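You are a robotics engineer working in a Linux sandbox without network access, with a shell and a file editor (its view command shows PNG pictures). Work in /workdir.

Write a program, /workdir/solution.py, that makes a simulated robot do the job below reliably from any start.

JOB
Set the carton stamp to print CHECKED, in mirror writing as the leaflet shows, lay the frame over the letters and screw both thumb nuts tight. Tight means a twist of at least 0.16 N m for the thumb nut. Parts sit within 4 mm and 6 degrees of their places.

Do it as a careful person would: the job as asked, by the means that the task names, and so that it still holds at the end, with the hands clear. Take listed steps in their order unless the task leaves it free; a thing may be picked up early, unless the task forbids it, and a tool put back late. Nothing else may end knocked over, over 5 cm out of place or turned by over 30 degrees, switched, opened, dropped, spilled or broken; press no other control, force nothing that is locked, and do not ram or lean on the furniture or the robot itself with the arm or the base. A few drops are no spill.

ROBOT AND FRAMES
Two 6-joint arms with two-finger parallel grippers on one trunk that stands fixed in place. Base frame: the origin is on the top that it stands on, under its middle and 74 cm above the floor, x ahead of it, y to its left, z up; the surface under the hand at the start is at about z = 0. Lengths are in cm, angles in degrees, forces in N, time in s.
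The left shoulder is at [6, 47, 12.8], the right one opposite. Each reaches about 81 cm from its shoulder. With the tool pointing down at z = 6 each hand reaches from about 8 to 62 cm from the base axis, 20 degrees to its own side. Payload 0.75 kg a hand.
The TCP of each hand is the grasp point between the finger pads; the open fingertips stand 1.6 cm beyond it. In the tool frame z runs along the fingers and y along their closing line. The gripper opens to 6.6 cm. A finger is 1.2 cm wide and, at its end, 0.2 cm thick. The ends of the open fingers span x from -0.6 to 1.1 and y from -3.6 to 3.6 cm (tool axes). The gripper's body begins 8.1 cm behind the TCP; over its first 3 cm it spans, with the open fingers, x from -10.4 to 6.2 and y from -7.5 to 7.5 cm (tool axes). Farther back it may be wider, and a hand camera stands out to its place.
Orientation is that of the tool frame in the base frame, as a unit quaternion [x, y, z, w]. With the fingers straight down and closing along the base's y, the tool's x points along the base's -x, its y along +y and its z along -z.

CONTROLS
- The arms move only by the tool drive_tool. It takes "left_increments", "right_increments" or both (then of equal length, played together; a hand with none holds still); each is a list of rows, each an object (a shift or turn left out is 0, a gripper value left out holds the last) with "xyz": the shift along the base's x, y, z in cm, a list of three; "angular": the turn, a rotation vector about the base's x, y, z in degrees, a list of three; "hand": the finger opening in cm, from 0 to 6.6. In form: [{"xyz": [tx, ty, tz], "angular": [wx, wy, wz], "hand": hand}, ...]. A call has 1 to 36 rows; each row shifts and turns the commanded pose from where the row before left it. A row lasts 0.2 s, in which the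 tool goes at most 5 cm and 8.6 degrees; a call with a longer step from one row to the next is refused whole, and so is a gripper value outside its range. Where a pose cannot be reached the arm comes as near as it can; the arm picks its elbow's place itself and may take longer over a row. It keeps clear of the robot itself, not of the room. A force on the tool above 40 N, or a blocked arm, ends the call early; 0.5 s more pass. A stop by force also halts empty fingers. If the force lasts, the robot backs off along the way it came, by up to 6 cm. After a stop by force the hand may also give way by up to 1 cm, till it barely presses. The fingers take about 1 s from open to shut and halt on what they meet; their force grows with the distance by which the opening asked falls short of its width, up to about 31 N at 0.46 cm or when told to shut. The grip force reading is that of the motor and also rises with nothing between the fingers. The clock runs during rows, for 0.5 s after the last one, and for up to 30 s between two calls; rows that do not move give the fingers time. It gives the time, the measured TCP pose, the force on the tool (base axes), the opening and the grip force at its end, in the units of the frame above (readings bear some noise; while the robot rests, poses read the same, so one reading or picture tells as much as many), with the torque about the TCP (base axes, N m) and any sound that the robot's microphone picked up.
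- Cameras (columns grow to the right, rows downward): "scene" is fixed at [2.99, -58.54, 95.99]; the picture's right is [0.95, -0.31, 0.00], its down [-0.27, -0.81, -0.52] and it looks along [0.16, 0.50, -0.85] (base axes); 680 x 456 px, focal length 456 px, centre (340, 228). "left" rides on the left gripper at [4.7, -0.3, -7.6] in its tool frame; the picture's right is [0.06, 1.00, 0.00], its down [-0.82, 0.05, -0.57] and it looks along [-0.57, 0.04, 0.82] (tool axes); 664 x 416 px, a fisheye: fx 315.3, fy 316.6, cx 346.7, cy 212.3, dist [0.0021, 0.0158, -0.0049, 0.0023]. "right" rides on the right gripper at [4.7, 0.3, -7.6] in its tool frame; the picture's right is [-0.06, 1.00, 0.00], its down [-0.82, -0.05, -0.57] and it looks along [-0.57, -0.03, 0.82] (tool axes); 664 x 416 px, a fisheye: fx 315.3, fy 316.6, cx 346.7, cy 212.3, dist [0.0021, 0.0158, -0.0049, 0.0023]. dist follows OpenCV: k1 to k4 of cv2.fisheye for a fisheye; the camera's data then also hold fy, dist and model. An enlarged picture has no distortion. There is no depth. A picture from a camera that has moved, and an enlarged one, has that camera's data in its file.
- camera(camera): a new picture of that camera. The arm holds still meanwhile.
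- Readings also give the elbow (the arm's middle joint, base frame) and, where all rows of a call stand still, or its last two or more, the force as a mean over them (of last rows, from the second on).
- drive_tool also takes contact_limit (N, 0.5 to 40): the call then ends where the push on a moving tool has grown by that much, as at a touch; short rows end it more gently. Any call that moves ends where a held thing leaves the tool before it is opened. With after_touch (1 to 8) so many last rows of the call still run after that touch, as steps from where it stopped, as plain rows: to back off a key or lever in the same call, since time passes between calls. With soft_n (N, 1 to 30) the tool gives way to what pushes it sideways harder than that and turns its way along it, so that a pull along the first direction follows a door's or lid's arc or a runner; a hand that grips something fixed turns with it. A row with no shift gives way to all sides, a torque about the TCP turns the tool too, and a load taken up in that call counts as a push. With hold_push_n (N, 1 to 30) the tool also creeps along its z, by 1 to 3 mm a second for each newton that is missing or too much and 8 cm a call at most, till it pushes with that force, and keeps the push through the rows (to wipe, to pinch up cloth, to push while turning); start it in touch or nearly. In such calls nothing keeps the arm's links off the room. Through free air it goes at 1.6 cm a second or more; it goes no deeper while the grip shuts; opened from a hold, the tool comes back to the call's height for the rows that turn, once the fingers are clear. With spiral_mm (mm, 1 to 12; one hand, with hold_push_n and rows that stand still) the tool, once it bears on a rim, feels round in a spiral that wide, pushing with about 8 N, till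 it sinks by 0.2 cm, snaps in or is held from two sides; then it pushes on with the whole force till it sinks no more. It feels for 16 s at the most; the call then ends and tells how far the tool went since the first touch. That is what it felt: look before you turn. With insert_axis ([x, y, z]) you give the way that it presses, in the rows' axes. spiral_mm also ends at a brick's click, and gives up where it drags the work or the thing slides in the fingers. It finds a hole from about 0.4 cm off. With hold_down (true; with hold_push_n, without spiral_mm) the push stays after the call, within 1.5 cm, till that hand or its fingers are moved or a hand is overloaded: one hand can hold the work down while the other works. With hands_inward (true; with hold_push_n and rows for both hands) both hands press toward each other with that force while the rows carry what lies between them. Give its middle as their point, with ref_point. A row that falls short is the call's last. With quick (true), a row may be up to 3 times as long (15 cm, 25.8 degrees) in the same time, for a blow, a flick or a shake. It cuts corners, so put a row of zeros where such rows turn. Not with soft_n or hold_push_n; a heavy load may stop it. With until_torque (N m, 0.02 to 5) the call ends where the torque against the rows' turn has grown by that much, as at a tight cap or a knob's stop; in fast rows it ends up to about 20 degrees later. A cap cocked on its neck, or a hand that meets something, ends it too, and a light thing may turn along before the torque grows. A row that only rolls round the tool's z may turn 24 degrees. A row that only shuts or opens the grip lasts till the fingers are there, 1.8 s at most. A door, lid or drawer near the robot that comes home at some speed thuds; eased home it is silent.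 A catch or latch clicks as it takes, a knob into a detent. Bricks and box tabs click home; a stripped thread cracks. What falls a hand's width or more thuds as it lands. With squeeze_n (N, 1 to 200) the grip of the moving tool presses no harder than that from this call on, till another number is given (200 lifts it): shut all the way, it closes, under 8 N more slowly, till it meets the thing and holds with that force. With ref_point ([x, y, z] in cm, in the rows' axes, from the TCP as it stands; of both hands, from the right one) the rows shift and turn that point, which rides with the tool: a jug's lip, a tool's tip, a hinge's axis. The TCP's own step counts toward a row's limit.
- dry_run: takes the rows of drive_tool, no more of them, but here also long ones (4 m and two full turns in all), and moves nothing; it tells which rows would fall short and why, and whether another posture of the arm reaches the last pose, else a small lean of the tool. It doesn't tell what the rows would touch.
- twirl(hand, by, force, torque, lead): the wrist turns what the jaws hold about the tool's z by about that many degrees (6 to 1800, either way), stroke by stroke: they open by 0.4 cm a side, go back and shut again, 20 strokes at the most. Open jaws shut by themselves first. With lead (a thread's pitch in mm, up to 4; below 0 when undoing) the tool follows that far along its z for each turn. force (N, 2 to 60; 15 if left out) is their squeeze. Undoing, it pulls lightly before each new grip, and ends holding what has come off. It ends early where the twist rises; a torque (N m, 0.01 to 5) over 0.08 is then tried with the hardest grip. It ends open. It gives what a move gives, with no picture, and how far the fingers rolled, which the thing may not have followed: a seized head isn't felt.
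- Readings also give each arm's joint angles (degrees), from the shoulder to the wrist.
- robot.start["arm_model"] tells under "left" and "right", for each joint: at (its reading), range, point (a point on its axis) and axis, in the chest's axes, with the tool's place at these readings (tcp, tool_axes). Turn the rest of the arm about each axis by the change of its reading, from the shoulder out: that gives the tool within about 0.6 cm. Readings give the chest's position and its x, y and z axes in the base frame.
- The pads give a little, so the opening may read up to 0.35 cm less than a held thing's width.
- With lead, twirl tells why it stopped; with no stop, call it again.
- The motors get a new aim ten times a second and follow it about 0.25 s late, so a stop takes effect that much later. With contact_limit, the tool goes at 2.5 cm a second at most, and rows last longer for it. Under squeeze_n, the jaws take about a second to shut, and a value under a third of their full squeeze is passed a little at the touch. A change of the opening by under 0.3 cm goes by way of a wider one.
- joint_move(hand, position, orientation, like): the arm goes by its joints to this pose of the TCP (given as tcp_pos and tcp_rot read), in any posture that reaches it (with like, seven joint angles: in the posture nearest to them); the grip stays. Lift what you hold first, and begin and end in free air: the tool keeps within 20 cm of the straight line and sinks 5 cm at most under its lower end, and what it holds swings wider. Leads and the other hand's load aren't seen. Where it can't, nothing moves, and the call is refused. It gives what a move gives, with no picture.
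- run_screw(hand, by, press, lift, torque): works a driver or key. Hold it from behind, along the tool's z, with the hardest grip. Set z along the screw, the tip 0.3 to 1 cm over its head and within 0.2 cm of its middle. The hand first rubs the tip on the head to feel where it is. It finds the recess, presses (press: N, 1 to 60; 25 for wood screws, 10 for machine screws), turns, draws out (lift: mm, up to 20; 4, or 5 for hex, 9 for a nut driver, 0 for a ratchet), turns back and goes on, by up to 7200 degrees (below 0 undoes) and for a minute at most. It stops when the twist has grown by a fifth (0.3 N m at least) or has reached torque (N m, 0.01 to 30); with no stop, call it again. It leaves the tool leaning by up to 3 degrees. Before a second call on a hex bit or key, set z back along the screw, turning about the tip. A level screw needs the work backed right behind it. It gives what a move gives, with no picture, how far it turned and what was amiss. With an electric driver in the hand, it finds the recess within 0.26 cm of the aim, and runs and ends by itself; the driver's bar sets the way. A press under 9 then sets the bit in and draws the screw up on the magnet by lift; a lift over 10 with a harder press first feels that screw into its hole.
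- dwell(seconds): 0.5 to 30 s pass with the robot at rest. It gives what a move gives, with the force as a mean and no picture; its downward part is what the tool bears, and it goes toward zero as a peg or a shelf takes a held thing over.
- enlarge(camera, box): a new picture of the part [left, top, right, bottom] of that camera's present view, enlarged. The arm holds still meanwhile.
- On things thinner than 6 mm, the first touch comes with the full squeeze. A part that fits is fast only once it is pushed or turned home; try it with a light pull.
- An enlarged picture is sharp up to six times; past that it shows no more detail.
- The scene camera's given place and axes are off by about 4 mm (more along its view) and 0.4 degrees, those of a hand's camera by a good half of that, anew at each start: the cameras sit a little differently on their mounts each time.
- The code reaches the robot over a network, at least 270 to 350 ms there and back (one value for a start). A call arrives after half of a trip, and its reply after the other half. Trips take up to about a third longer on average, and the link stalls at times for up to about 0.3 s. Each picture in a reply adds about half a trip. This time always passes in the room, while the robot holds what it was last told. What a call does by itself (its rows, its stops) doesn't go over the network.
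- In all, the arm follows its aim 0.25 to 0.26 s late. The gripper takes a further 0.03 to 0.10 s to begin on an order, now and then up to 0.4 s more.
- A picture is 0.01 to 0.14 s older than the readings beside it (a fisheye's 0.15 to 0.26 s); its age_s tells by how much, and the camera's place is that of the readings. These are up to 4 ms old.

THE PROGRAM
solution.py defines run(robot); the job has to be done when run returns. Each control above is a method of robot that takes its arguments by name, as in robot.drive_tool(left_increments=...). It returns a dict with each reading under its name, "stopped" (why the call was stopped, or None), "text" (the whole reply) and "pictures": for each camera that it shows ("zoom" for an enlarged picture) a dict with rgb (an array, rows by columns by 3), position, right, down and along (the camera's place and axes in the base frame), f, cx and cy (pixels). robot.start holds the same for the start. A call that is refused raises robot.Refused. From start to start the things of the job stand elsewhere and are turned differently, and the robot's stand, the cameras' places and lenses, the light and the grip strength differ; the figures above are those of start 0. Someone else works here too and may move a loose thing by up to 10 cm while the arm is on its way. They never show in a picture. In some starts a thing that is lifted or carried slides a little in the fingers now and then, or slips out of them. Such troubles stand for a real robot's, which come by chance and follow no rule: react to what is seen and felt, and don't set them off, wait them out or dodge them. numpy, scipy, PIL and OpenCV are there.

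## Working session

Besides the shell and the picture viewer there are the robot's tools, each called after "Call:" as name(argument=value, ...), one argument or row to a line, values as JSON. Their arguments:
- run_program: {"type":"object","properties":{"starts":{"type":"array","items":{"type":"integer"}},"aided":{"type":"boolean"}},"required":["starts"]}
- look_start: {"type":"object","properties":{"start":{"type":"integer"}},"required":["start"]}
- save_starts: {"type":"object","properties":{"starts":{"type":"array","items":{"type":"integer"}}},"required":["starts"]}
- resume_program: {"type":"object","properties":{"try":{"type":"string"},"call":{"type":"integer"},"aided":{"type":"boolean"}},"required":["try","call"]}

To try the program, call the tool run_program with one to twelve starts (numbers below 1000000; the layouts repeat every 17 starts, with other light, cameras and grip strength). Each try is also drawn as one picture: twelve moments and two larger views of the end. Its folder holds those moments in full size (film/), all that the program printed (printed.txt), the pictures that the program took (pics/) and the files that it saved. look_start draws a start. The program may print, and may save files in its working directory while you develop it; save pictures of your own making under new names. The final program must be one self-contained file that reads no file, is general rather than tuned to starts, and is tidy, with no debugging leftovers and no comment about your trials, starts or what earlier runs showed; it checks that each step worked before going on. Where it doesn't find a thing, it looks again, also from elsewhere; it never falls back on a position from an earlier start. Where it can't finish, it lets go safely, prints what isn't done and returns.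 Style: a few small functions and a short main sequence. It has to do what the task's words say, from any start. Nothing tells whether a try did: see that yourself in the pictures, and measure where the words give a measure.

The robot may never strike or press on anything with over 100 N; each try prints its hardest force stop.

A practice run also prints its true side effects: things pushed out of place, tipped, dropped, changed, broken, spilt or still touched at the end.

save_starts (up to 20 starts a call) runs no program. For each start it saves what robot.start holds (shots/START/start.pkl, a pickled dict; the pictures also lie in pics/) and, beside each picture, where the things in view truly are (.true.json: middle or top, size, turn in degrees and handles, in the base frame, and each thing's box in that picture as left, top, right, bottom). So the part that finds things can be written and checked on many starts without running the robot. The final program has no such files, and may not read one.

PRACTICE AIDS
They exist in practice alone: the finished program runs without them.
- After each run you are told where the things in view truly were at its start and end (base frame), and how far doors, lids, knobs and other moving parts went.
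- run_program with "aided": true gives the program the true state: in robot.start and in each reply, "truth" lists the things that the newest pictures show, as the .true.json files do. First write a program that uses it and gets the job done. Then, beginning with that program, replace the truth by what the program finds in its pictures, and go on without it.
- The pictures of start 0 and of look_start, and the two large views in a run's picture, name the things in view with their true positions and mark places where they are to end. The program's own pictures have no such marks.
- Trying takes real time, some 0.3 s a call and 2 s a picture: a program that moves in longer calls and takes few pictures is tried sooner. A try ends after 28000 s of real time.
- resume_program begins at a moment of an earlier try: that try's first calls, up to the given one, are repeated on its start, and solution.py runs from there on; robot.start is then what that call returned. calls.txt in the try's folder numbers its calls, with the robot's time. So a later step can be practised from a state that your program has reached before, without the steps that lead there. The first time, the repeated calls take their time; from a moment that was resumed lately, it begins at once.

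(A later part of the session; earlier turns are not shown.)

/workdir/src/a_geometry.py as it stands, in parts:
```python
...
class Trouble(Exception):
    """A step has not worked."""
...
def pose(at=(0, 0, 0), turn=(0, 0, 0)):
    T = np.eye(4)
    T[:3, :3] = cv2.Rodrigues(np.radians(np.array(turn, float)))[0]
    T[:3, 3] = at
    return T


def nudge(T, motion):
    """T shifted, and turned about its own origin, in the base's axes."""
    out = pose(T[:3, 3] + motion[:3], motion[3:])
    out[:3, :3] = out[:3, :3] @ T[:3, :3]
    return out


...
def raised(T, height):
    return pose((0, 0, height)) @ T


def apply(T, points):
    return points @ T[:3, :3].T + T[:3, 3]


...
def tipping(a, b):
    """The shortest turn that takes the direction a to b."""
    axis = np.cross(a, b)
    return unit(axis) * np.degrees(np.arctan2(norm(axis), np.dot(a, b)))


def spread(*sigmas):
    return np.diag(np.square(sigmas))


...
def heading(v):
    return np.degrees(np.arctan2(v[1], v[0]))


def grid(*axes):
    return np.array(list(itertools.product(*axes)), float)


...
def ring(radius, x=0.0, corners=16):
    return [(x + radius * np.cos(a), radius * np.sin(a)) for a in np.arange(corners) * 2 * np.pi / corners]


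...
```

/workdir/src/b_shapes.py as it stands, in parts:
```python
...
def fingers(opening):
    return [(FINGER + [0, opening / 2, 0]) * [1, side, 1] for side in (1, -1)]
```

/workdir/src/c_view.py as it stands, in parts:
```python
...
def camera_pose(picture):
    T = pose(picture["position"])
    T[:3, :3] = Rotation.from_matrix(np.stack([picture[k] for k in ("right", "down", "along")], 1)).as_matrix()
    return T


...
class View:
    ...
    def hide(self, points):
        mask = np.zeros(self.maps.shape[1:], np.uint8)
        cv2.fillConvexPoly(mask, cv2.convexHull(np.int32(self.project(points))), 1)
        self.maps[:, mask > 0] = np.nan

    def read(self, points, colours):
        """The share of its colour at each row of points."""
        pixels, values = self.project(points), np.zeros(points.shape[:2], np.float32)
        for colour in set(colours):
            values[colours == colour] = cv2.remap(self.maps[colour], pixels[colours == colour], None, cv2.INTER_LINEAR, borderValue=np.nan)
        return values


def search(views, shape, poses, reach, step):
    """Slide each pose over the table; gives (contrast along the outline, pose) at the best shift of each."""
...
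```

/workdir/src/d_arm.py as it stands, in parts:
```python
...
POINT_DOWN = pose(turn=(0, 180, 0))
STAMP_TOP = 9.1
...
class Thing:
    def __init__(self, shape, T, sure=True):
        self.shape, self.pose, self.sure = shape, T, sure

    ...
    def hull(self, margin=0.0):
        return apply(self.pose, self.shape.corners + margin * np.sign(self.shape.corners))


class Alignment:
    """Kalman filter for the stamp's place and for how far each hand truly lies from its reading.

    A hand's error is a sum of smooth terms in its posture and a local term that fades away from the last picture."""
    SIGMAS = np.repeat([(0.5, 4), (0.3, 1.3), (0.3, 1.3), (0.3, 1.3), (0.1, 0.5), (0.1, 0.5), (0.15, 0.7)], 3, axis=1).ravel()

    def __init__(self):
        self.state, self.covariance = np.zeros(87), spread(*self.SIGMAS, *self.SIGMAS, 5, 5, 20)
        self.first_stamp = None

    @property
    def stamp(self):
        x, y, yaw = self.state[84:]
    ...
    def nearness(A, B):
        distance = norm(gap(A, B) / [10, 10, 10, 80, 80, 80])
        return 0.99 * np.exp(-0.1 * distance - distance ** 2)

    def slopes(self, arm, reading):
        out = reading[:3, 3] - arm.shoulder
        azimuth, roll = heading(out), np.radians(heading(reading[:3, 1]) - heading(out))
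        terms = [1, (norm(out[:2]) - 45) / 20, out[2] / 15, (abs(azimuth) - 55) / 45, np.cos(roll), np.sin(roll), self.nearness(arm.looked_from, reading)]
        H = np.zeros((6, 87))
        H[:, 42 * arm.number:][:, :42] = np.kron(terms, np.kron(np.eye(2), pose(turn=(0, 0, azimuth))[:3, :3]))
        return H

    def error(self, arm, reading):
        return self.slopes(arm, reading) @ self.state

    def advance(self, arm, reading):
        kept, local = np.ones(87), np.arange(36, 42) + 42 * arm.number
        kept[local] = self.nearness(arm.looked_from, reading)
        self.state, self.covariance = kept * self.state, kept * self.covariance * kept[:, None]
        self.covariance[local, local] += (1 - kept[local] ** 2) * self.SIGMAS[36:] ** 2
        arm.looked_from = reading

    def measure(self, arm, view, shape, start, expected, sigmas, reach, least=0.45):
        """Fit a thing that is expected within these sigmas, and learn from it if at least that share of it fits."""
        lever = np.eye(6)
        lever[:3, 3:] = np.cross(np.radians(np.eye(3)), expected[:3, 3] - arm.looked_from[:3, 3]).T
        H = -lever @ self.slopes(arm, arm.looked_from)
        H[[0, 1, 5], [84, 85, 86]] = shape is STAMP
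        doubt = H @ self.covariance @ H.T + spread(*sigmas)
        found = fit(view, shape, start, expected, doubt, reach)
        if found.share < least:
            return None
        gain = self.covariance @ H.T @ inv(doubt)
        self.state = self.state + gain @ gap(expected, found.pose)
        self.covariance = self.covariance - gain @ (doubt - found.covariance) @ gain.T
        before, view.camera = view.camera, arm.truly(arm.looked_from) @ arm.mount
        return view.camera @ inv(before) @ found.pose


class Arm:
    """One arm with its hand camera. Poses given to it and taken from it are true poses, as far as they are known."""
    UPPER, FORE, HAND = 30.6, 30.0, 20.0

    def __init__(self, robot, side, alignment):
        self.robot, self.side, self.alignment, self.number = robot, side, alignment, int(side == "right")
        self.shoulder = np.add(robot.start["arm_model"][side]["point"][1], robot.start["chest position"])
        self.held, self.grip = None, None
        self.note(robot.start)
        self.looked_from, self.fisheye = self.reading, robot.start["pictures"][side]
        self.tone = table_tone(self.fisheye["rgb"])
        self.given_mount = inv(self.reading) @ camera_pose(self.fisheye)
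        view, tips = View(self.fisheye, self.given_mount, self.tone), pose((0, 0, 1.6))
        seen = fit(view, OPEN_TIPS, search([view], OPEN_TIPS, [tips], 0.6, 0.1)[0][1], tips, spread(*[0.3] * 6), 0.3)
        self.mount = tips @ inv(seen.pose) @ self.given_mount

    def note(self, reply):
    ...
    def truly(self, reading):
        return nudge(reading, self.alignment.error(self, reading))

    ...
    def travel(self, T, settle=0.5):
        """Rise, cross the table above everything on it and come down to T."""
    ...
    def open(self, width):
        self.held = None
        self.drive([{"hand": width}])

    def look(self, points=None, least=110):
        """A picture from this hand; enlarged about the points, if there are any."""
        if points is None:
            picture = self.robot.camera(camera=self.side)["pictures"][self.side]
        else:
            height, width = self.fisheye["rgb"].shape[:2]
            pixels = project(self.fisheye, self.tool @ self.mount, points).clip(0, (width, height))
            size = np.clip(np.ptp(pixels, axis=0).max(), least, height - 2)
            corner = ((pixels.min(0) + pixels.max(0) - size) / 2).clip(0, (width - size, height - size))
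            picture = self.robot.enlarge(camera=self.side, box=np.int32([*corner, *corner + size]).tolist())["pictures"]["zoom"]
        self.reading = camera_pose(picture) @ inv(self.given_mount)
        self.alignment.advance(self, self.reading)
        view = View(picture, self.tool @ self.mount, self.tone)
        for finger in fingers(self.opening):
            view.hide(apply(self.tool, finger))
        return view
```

View /workdir/v/a.png

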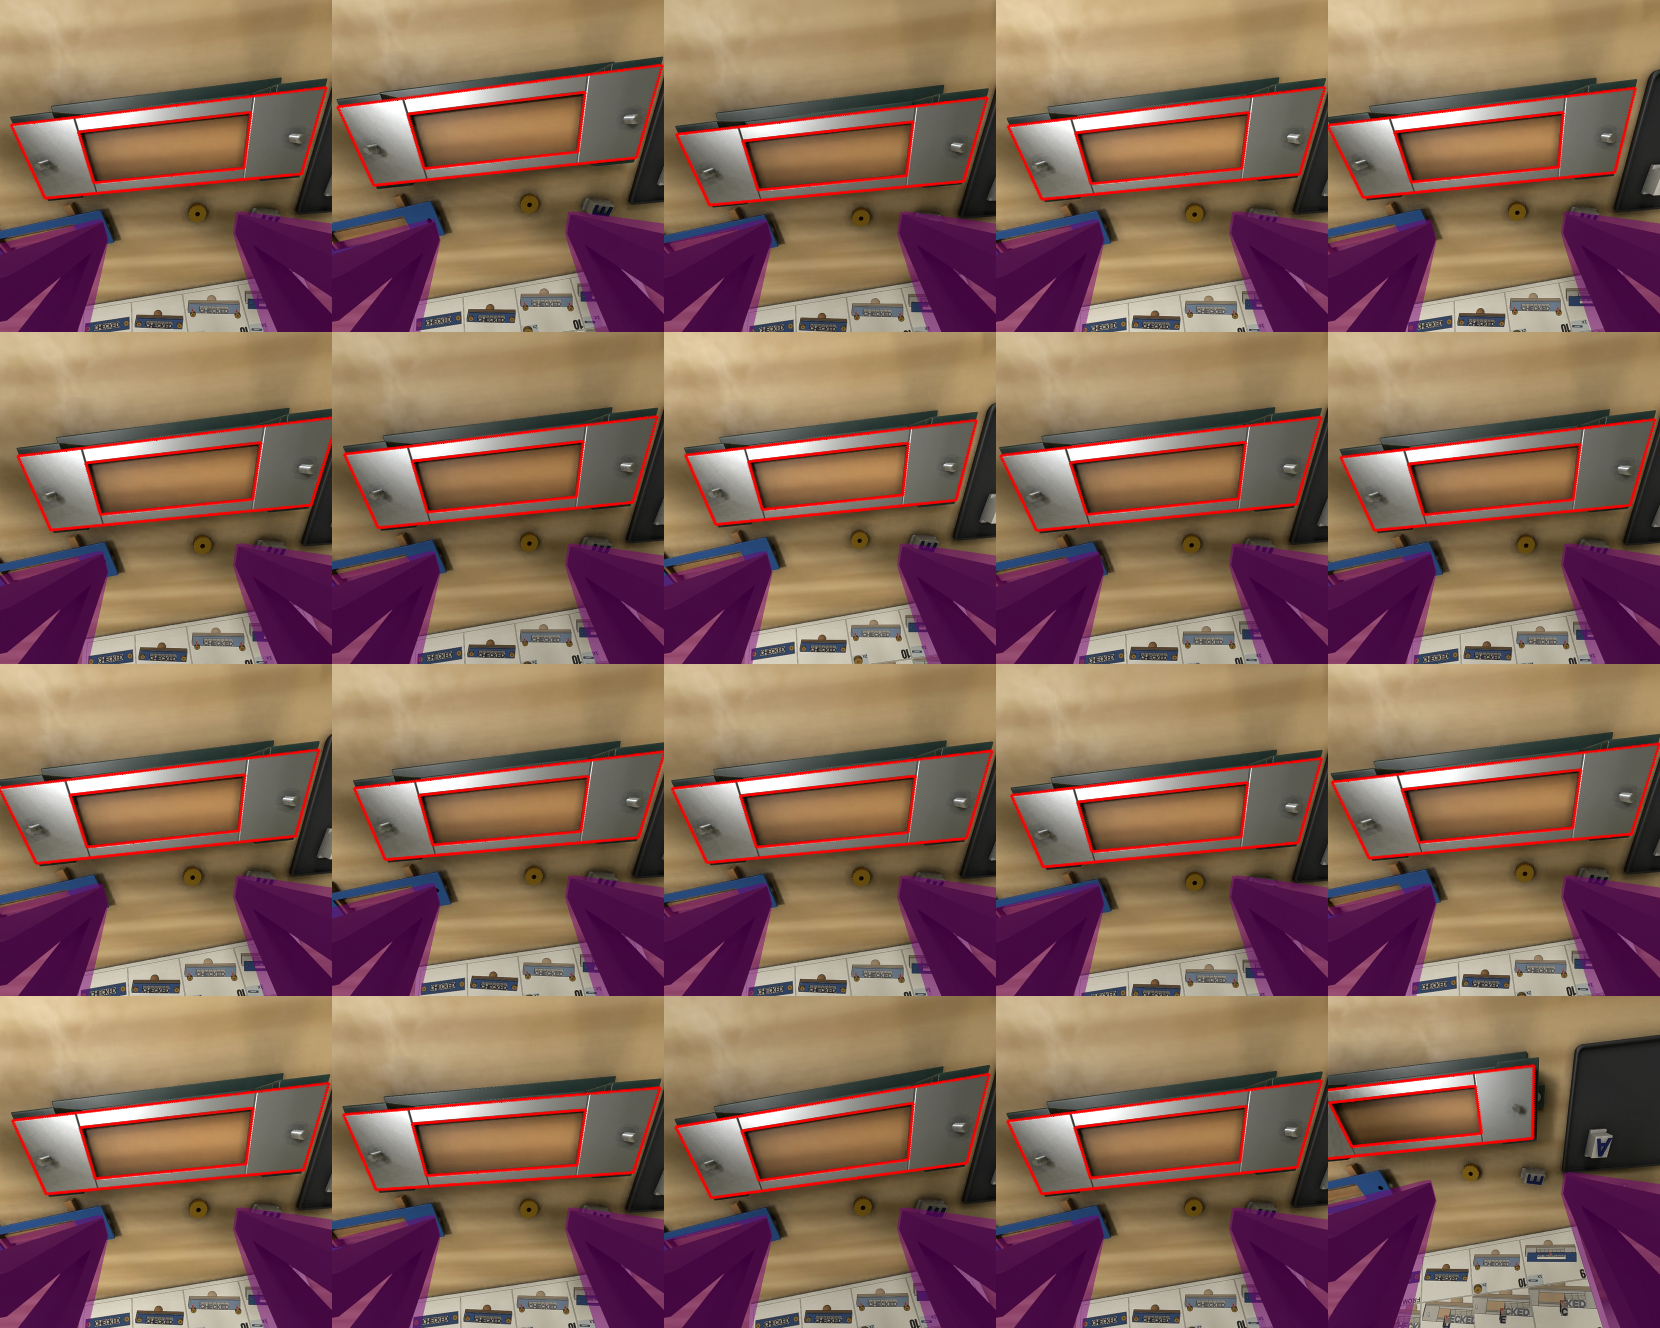

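```bash
cd /workdir && python3 - <<'E'
s=open('src/d_arm.py').read()
s=s.replace("(0.1, 0.5), (0.1, 0.5), (0.15, 0.7)]","(0.06, 0.3), (0.06, 0.3), (0.08, 0.4)]")
old=s[s.index("    def advance("):s.index("class Arm:")]
new='''    def advance(self, arm, reading):
        kept, local = np.ones(87), np.arange(36, 42) + 42 * arm.number
        kept[local] = self.nearness(arm.looked_from, reading)
        self.state, self.covariance = kept * self.state, kept * self.covariance * kept[:, None]
        self.covariance[local, local] += (1 - kept[local] ** 2) * self.SIGMAS[36:] ** 2
        arm.looked_from = reading

    def measure(self, view, shape, start, expected, sigmas, reach, on_stamp=False):
        """Fit a thing that is expected within these sigmas and learn from it; gives its pose, or None if it doesn't fit."""
        self.advance(view.arm, view.reading)
        lever = np.eye(6)
        lever[:3, 3:] = np.cross(np.radians(np.eye(3)), expected[:3, 3] - view.reading[:3, 3]).T
        H = -lever @ self.slopes(view.arm, view.reading)
        H[[0, 1, 5], [84, 85, 86]] = on_stamp
        doubt = H @ self.covariance @ H.T + spread(*sigmas)
        found = fit(view, shape, start, expected, doubt, reach)
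        surprise = gap(expected, found.pose)
        if found.share < 0.45 or surprise @ inv(doubt) @ surprise > 60:
            return None
        gain = self.covariance @ H.T @ inv(doubt)
        self.state = self.state + gain @ surprise
        self.covariance = self.covariance - gain @ (doubt - found.covariance) @ gain.T
        before = view.camera
        return view.refresh().camera @ inv(before) @ found.pose


class HandView(View):
    """A picture from a hand, without the fingers."""

    def __init__(self, arm, picture):
        self.arm, self.reading = arm, camera_pose(picture) @ inv(arm.given_mount)
        super().__init__(picture, None, arm.tone)
        self.refresh()
        for finger in fingers(arm.opening):
            self.hide(apply(self.tool, finger))

    def refresh(self):
        self.tool = self.arm.truly(self.reading)
        self.camera = self.tool @ self.arm.mount
        return self


'''
s=s.replace(old,new)
old=s[s.index("        self.reading = camera_pose(picture) @ inv(self.given_mount)"):]
s=s.replace(old,'''        view = HandView(self, picture)
        self.reading = view.reading
        return view


''')
open('src/d_arm.py','w').write(s)
E
cat > src/e_scene.py <<'E'
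# ------------------------------------------------------------------ finding the things

UPRIGHT = (0, 0, 0)
LYING = ((0, 90, 0), (0, -90, 0), (102, 0, 0), (-102, 0, 0), (180, 0, 0))
SIDES = {"left": 1, "right": -1}
# Places (x, y on the arm's own side, heading) from which a hand surveys the table, and others for a second look.
STATIONS = ([(22, 6, 0), (37, 9, 0), (45, 24, 0), (30, 24, 0), (15, 22, 0), (1, 22, 0)],
            [(8, 6, 60), (28, 4, 90), (40, 14, 120), (44, 36, 0), (27, 38, 0), (9, 26, 150)])


def resting(shape, at, turn, yaw):
    """The shape's pose when it rests on the point at, turned over by turn and then about the vertical."""
    T = pose((0, 0, 0), (0, 0, yaw)) @ pose(turn=turn)
    return pose(at - UP * apply(T, shape.points)[:, 2].min()) @ T


def blobs(view, levels, height, areas):
    """Middles of the patches of these colours, taken to lie at that height, with an area (cm2) in the given range."""
    steps = np.arange(-0.9, 0.9, 0.006) * (view.eye[2] - height)
    points = np.stack(np.broadcast_arrays(view.eye[0] + steps[:, None], view.eye[1] + steps, height), -1)
    mask = np.any([view.read(points, np.full(len(steps), colour)) > level for colour, level in levels], axis=0)
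    mask = cv2.morphologyEx(np.uint8(mask), cv2.MORPH_CLOSE, np.ones((3, 3)))
    _, _, stats, middles = cv2.connectedComponentsWithStats(mask)
    return [points[int(row + 0.5), int(column + 0.5)] for size, (column, row) in zip(stats[1:, 4], middles[1:])
            if areas[0] < size * (steps[1] - steps[0]) ** 2 < areas[1]]


def recognise(view, shapes, at, turns, reach, yaw_step):
    """The best fit of any of the shapes, resting near the point at in any of the turns."""
    tries = []
    for shape, turn in itertools.product(shapes, turns):
        poses = [resting(shape, at, turn, yaw) for yaw in range(0, 360, yaw_step)]
        tries.append((*search([view], shape, poses, reach, reach / 5)[0], shape))
    tries = sorted(tries, key=lambda t: -t[0])[:6]
    fits = [(score, fit(view, shape, T, T, spread(1, 1, 0.5, 3, 3, 10), 0.45 * reach)) for score, T, shape in tries]
    score, best = max(fits, key=lambda f: f[0] + f[1].share + f[1].blue)
    return best if score > 0.2 and best.share > 0.5 and best.seen > 0.55 else None


def upright(T):
    return T[2, 2] > 0.9


class Scene:
    """What is known of the table: the stamp, the leaflet, the loose things and the things already in place."""

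    def __init__(self, robot):
        self.alignment = Alignment()
        self.arms = [Arm(robot, side, self.alignment) for side in ("right", "left")]
        self.views, self.loose, self.placed, self.leaflet, self.busy = [], [], [], None, None

    @property
    def stamp(self):
        return self.alignment.stamp

    def use(self, arm):
        """Park the other arm before this one works."""
        if self.busy not in (None, arm):
            self.busy.travel(pose((24, 42 * SIDES[self.busy.side], 26)) @ POINT_DOWN, settle=0)
        self.busy = arm
        return arm

    def tour(self, stations):
        views = []
        for arm in self.arms:
            for x, y, yaw in stations:
                self.use(arm).travel(pose((x, y * SIDES[arm.side], 31), (0, 0, -yaw * SIDES[arm.side])) @ POINT_DOWN, settle=0)
                views.append(arm.look())
        return views

    def survey(self, stations):
        views = self.tour(stations)
        self.views += views
        if self.alignment.first_stamp is None:
            self.find_stamp()
            self.find_leaflet()
        self.scan(views)

    def find_stamp(self):
        tries = [(*search([view], STAMP, [pose(at, (0, 0, yaw)) for yaw in range(-180, 0, 5)], 2, 0.4)[0], view)
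                 for view in self.views for at in blobs(view, [(WOOD, 0.5)], STAMP_TOP, (25, 80))]
        for score, T, view in sorted(tries, key=lambda t: -t[0])[:3]:
            self.alignment.first_stamp = T
            if score > 0.3 and self.sight_stamp(view, 1.5):
                for other in sorted(self.views, key=lambda v: norm(v.eye - T[:3, 3])):
                    self.sight_stamp(other.refresh(), 3)
                return
        self.alignment.first_stamp = None
        raise Trouble("the stamp is not to be seen")

    def sight_stamp(self, view, reach):
        """Bring the hand's place and the stamp's into agreement, by the frame once that covers the stamp."""
        shape, T = next(((FRAME, self.stamp @ thing.pose) for thing in self.placed if thing.shape is FRAME), (STAMP, self.stamp))
        poses = [nudge(T, np.r_[np.zeros(5), yaw * reach]) for yaw in (-2, -1, 0, 1, 2)]
        score, start = search([view], shape, poses, reach, reach / 7)[0]
        sigmas = [0.01] * 6 if shape is STAMP else [0.04, 0.04, 0.05, 0.5, 0.15, 0.2]
        return score > 0.25 and self.alignment.measure(view, shape, start, T, sigmas, 0.15 + 0.35 * reach, on_stamp=True) is not None

    def find_leaflet(self):
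        views = [view.refresh() for view in self.views if view.eye[0] > 20]
        poses = [resting(LEAFLET, np.array([x, y, 0]), (63, 0, 0), yaw) for x, y, yaw in grid((48, 64), (-24, -8, 8), range(-118, -60, 7))]
        _, T = search(views, LEAFLET, poses, 8, 1.15)[0]
        _, self.leaflet = search(views, LEAFLET, [nudge(T, np.r_[np.zeros(5), yaw]) for yaw in range(-6, 7, 2)], 2, 0.5)[0]

    def fixtures(self):
        """Boxes (pose, half sizes, rounding) of what stands fast: the stamp in its stand, the leaflet and the robot's own feet."""
        foot = raised(self.stamp, -STAMP_TOP)
        boxes = [(foot, half, 0) for half in ((12.1, 3.6, 8.3), (11.5, 2.8, STAMP_TOP), (12.5, 4.3, 0.4), (14.8, 1.2, 0.8))]
        boxes += [(self.leaflet @ pose((0, 0, -2)), (21.3, 15, 2.3), 0), (pose(), (0, 0, 1.5), 4.6), (pose((0, 0, 4), (0, -25, 0)), (0, 0, 60), 2.6)]
        return boxes + [(pose(arm.shoulder * [1, 1, 0]), (0, 0, 12), 8) for arm in self.arms]

    def obstacles(self, but=None):
        things = [(thing.pose, thing.shape.half + (thing.shape is FRAME) * np.array([0, 1.4, 0]), 0) for thing in self.loose if thing is not but]
        return self.fixtures() + things + [(self.stamp @ thing.pose, thing.shape.half, 0) for thing in self.placed]

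    def scan(self, views):
        """Add the loose things that these pictures show and that are not yet known."""
        seeds, fixtures = [], self.fixtures()
        for view in views:
            view.refresh()
            for shapes, levels, height, areas in ((BLOCKS.values(), [(BLUE, 0.12)], 2.6, (0.3, 5)), ([NUT], [(GOLD, 0.4)], 0.8, (2, 14)),
                                                  (BLOCKS.values(), [(BLUE, 0.12), (WHITE, 0.7)], 1.8, (1.5, 25)), ([FRAME], [(BLUE, 0.5)], 1.8, (35, 120))):
                seeds += [(norm(at - view.eye), at, view, list(shapes)) for at in blobs(view, levels, height, areas)
                          if clearance(np.linspace(at, view.eye, 60), fixtures) > 0 and -8 < at[0] < 66 and abs(at[1]) < 58]
        for _, at, view, shapes in sorted(seeds, key=lambda seed: seed[0]):
            if clearance(at[None], [(thing.pose, thing.shape.half, 0) for thing in self.loose]) > 1.0:
                self.identify(view, shapes, at * [1, 1, 0])

    def identify(self, view, shapes, at):
        if shapes == [FRAME]:
            found = recognise(view, shapes, at + UP, [UPRIGHT], 2.5, 5)
        elif shapes == [NUT]:
            found = recognise(view, shapes, at, [UPRIGHT], 0.8, 360)
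        else:
            found = recognise(view, shapes, at, [UPRIGHT], 0.8, 10)
            if not found or found.blue < 0.7:
                lying = recognise(view, shapes, at, LYING, 0.9, 15)
                found = lying if lying and (not found or lying.share > found.share) else found
        if found:
            self.loose.append(Thing(found.shape, found.pose))

    def inspect(self, arm, thing):
        """Measure a loose thing from close by. If it isn't there as expected, take stock of what is."""
        shape, reach = thing.shape, 2.0 if thing.shape is FRAME else 1.4
        view = arm.look(thing.hull(1.2))
        poses = [nudge(thing.pose, np.r_[np.zeros(5), yaw]) for yaw in ((0,) if shape is NUT else range(-12, 13, 3))]
        start = search([view], shape, poses, reach, reach / 10)[0][1]
        found = fit(view, shape, start, start, spread(1, 1, 0.7, 4, 4, 1 if shape is NUT else 8), 0.4)
        if found.share < 0.5 or shape.name in BLOCKS and upright(found.pose) and found.blue < 0.7:
            self.loose = [other for other in self.loose if other is not thing and (other.sure or norm(other.at - thing.at) > 4)]
            self.scan([view, arm.look()])
            return False
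        tilt = tipping(found.pose[:3, 2], UP)
        level = nudge(found.pose, np.r_[0, 0, 0, tilt])
        levelled = self.alignment.measure(view, shape, found.pose, level, (3, 3, 3, 0.3, 0.3, 30), 0.25) if norm(tilt) < 3.5 else None
        thing.pose, thing.sure = found.pose if levelled is None else levelled, True
        return True

    def bare(self, at, radius):
        points = np.array([(*ring_point, 0) for r in (0.3 * radius, 0.65 * radius, radius) for ring_point in ring(r)]) + at
        wood = [np.nan_to_num(view.read(points[None], np.array([WOOD]))[0]) for view in self.views]
        return np.max(wood, axis=0).min() > 0.5


def clearance(points, boxes):
    """How far the points stay from the boxes."""
    least = np.inf
    for T, half, rounding in boxes:
        out = np.maximum(abs((points - T[:3, 3]) @ T[:3, :3]) - half, 0)
        least = min(least, np.sqrt((out * out).sum(1).min()) - rounding)
    return least


E
sed -i 's/def __init__(self, shape, T, sure=True):/def __init__(self, shape, T, sure=False):/' src/d_arm.py
cat > dev.py <<'E'


# ==================================================================== development logging
import pickle, time, traceback, os
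exec(VIZ)
class Tap:
    def __init__(s, robot):
        s._r=robot; s.start=robot.start; s.Refused=robot.Refused; s.log=[]; s.t=0; s.npic=0
    def __getattr__(s, name):
        def call(**kw):
            r=getattr(s._r,name)(**kw); s.t=r.get('time_s',s.t)
            q=dict(r)
            if r.get('pictures'):
                q['pictures']={k:dict(p,rgb=cv2.imencode('.png',p['rgb'],[cv2.IMWRITE_PNG_COMPRESSION,1])[1]) for k,p in r['pictures'].items()}; s.npic+=1
            s.log.append((name,kw,q)); s.last=r
            if r.get('stopped'): say('STOPPED',name,r['stopped'])
            return r
        return call
TAP=None; LINES=[]
def say(*a):
    LINES.append('%4d %6.1f '%(len(TAP.log),TAP.t)+' '.join(('%.2f'%x if isinstance(x,(float,np.floating)) else str(x)) for x in a))
np.set_printoptions(precision=2,suppress=True,linewidth=200)
def brief(T): return '(%.2f %.2f %.2f y%.1f t%.1f)'%(*T[:3,3],heading(T[:3,0]),np.degrees(np.arccos(np.clip(T[2,2],-1,1))))
def show(x):
    if isinstance(x,Thing): return x.shape.name+brief(x.pose)
    if isinstance(x,Arm): return x.side
    if isinstance(x,Shape): return x.name
    if isinstance(x,Fit): return '%s%s sh%.2f bl%.2f seen%.2f'%(x.shape.name,brief(x.pose),x.share,x.blue,x.seen)
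    if isinstance(x,np.ndarray): return brief(x) if x.shape==(4,4) else str(x) if x.size<9 else '[..]'
    if isinstance(x,(list,tuple)): return '['+' '.join(show(y) for y in x[:7])+']'
    if isinstance(x,(View,Scene,Alignment)) or type(x).__name__ in ('Job','dict_values'): return ''
    return '%.2f'%x if isinstance(x,(float,np.floating)) else str(x)
def trace(owner,name,enter=False,extra=None):
    f=owner[name] if isinstance(owner,dict) else getattr(owner,name)
    def g(*a,**k):
        args=' '.join(show(x) for x in a); n=len(TAP.log)
        if enter: say('>',name,args)
        try: r=f(*a,**k)
        except Trouble as e:
            say('!',name,e); raise
        say('<' if enter else ' ',name,'' if enter else args,'=',show(r),extra(a,r,len(TAP.log)-n) if extra else ''); return r
    if isinstance(owner,dict): owner[name]=g
    else: setattr(owner,name,g)
FITS=[]
_fit=fit
def fit(view,shape,start,expected,doubt,reach):
    r=_fit(view,shape,start,expected,doubt,reach)
    if not hasattr(view,'n'): view.n=len(TAP.log)
    FITS.append((view.n,shape.name,view.camera,r.pose,r.share,r.blue,r.seen,start,expected,doubt,reach,getattr(getattr(view,'arm',None),'tone',None),np.packbits(np.isnan(view.maps[0])) if not FITS or FITS[-1][0]!=view.n or FITS[-1][1]!=shape.name else None))
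    view.lastfit=r
    return r
_hv=HandView.__init__
def _hv2(s,*a): s.n=len(TAP.log); _hv(s,*a)
HandView.__init__=_hv2
trace(Arm,'move',extra=lambda a,r,n:'n%d miss %s F %s'%(n,gap(a[0].tool,a[1]),TAP.last.get(a[0].side+'_contact_force')))
trace(Alignment,'measure',extra=lambda a,r,n:'#%d sh%.2f e %s'%(a[1].n,a[1].lastfit.share,a[0].error(a[1].arm,a[1].reading)))
trace(globals(),'recognise',extra=lambda a,r,n:'#%d'%a[0].n)
trace(Scene,'inspect'); trace(Scene,'survey',extra=lambda a,r,n:' '.join(show(t) for t in a[0].loose)+' stamp'+brief(a[0].stamp)+' leaflet'+brief(a[0].leaflet))
if 'Job' in globals():
    for n in TRACED:
        if hasattr(Job,n): trace(Job,n,True)
        elif n in globals(): trace(globals(),n,True)
_run=globals().get('experiment') or run
def run(robot):
    global TAP
    TAP=Tap(robot); t=time.time(); c=time.process_time()
    try: _run(TAP)
    except Exception: say(traceback.format_exc()); print(traceback.format_exc()[-1500:])
    finally:
        open('trace.txt','w').write('\n'.join(LINES)+'\n')
        pickle.dump((robot.start,TAP.log,FITS),open('log.pkl','wb'))
        print('calls %d pics %d sim %.0f real %.0f cpu %.0f troubles %d'%(len(TAP.log),TAP.npic,TAP.t,time.time()-t,time.process_time()-c,sum(' ! ' in l[:15] for l in LINES)))
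E
cat > build.py <<'E'
import sys,glob
src=''.join(open(f).read() for f in sorted(glob.glob('/workdir/src/[a-y]_*.py'))).rstrip()+'\n'
if sys.argv[1:]!=['final']:
    ex=open(sys.argv[1]).read() if sys.argv[1:] else ''
    src+='\n\n'+ex+'\nVIZ=""\nTRACED='+open('/workdir/traced.txt').read()+open('/workdir/dev.py').read()
open('/workdir/solution.py','w').write(src); compile(src,'s','exec'); print(len(src.splitlines()),'lines')
E
echo "[]" > traced.txt
cat > x1.py <<'E'
def experiment(robot):
    s=Scene(robot); s.survey(STATIONS[0])
    print(' '.join(show(t) for t in s.loose))
E
python3 build.py x1.py; df -h /workdir | tail -1
```

```text
782 lines
/dev/vda        252G  1.8G   80G   3% /
```

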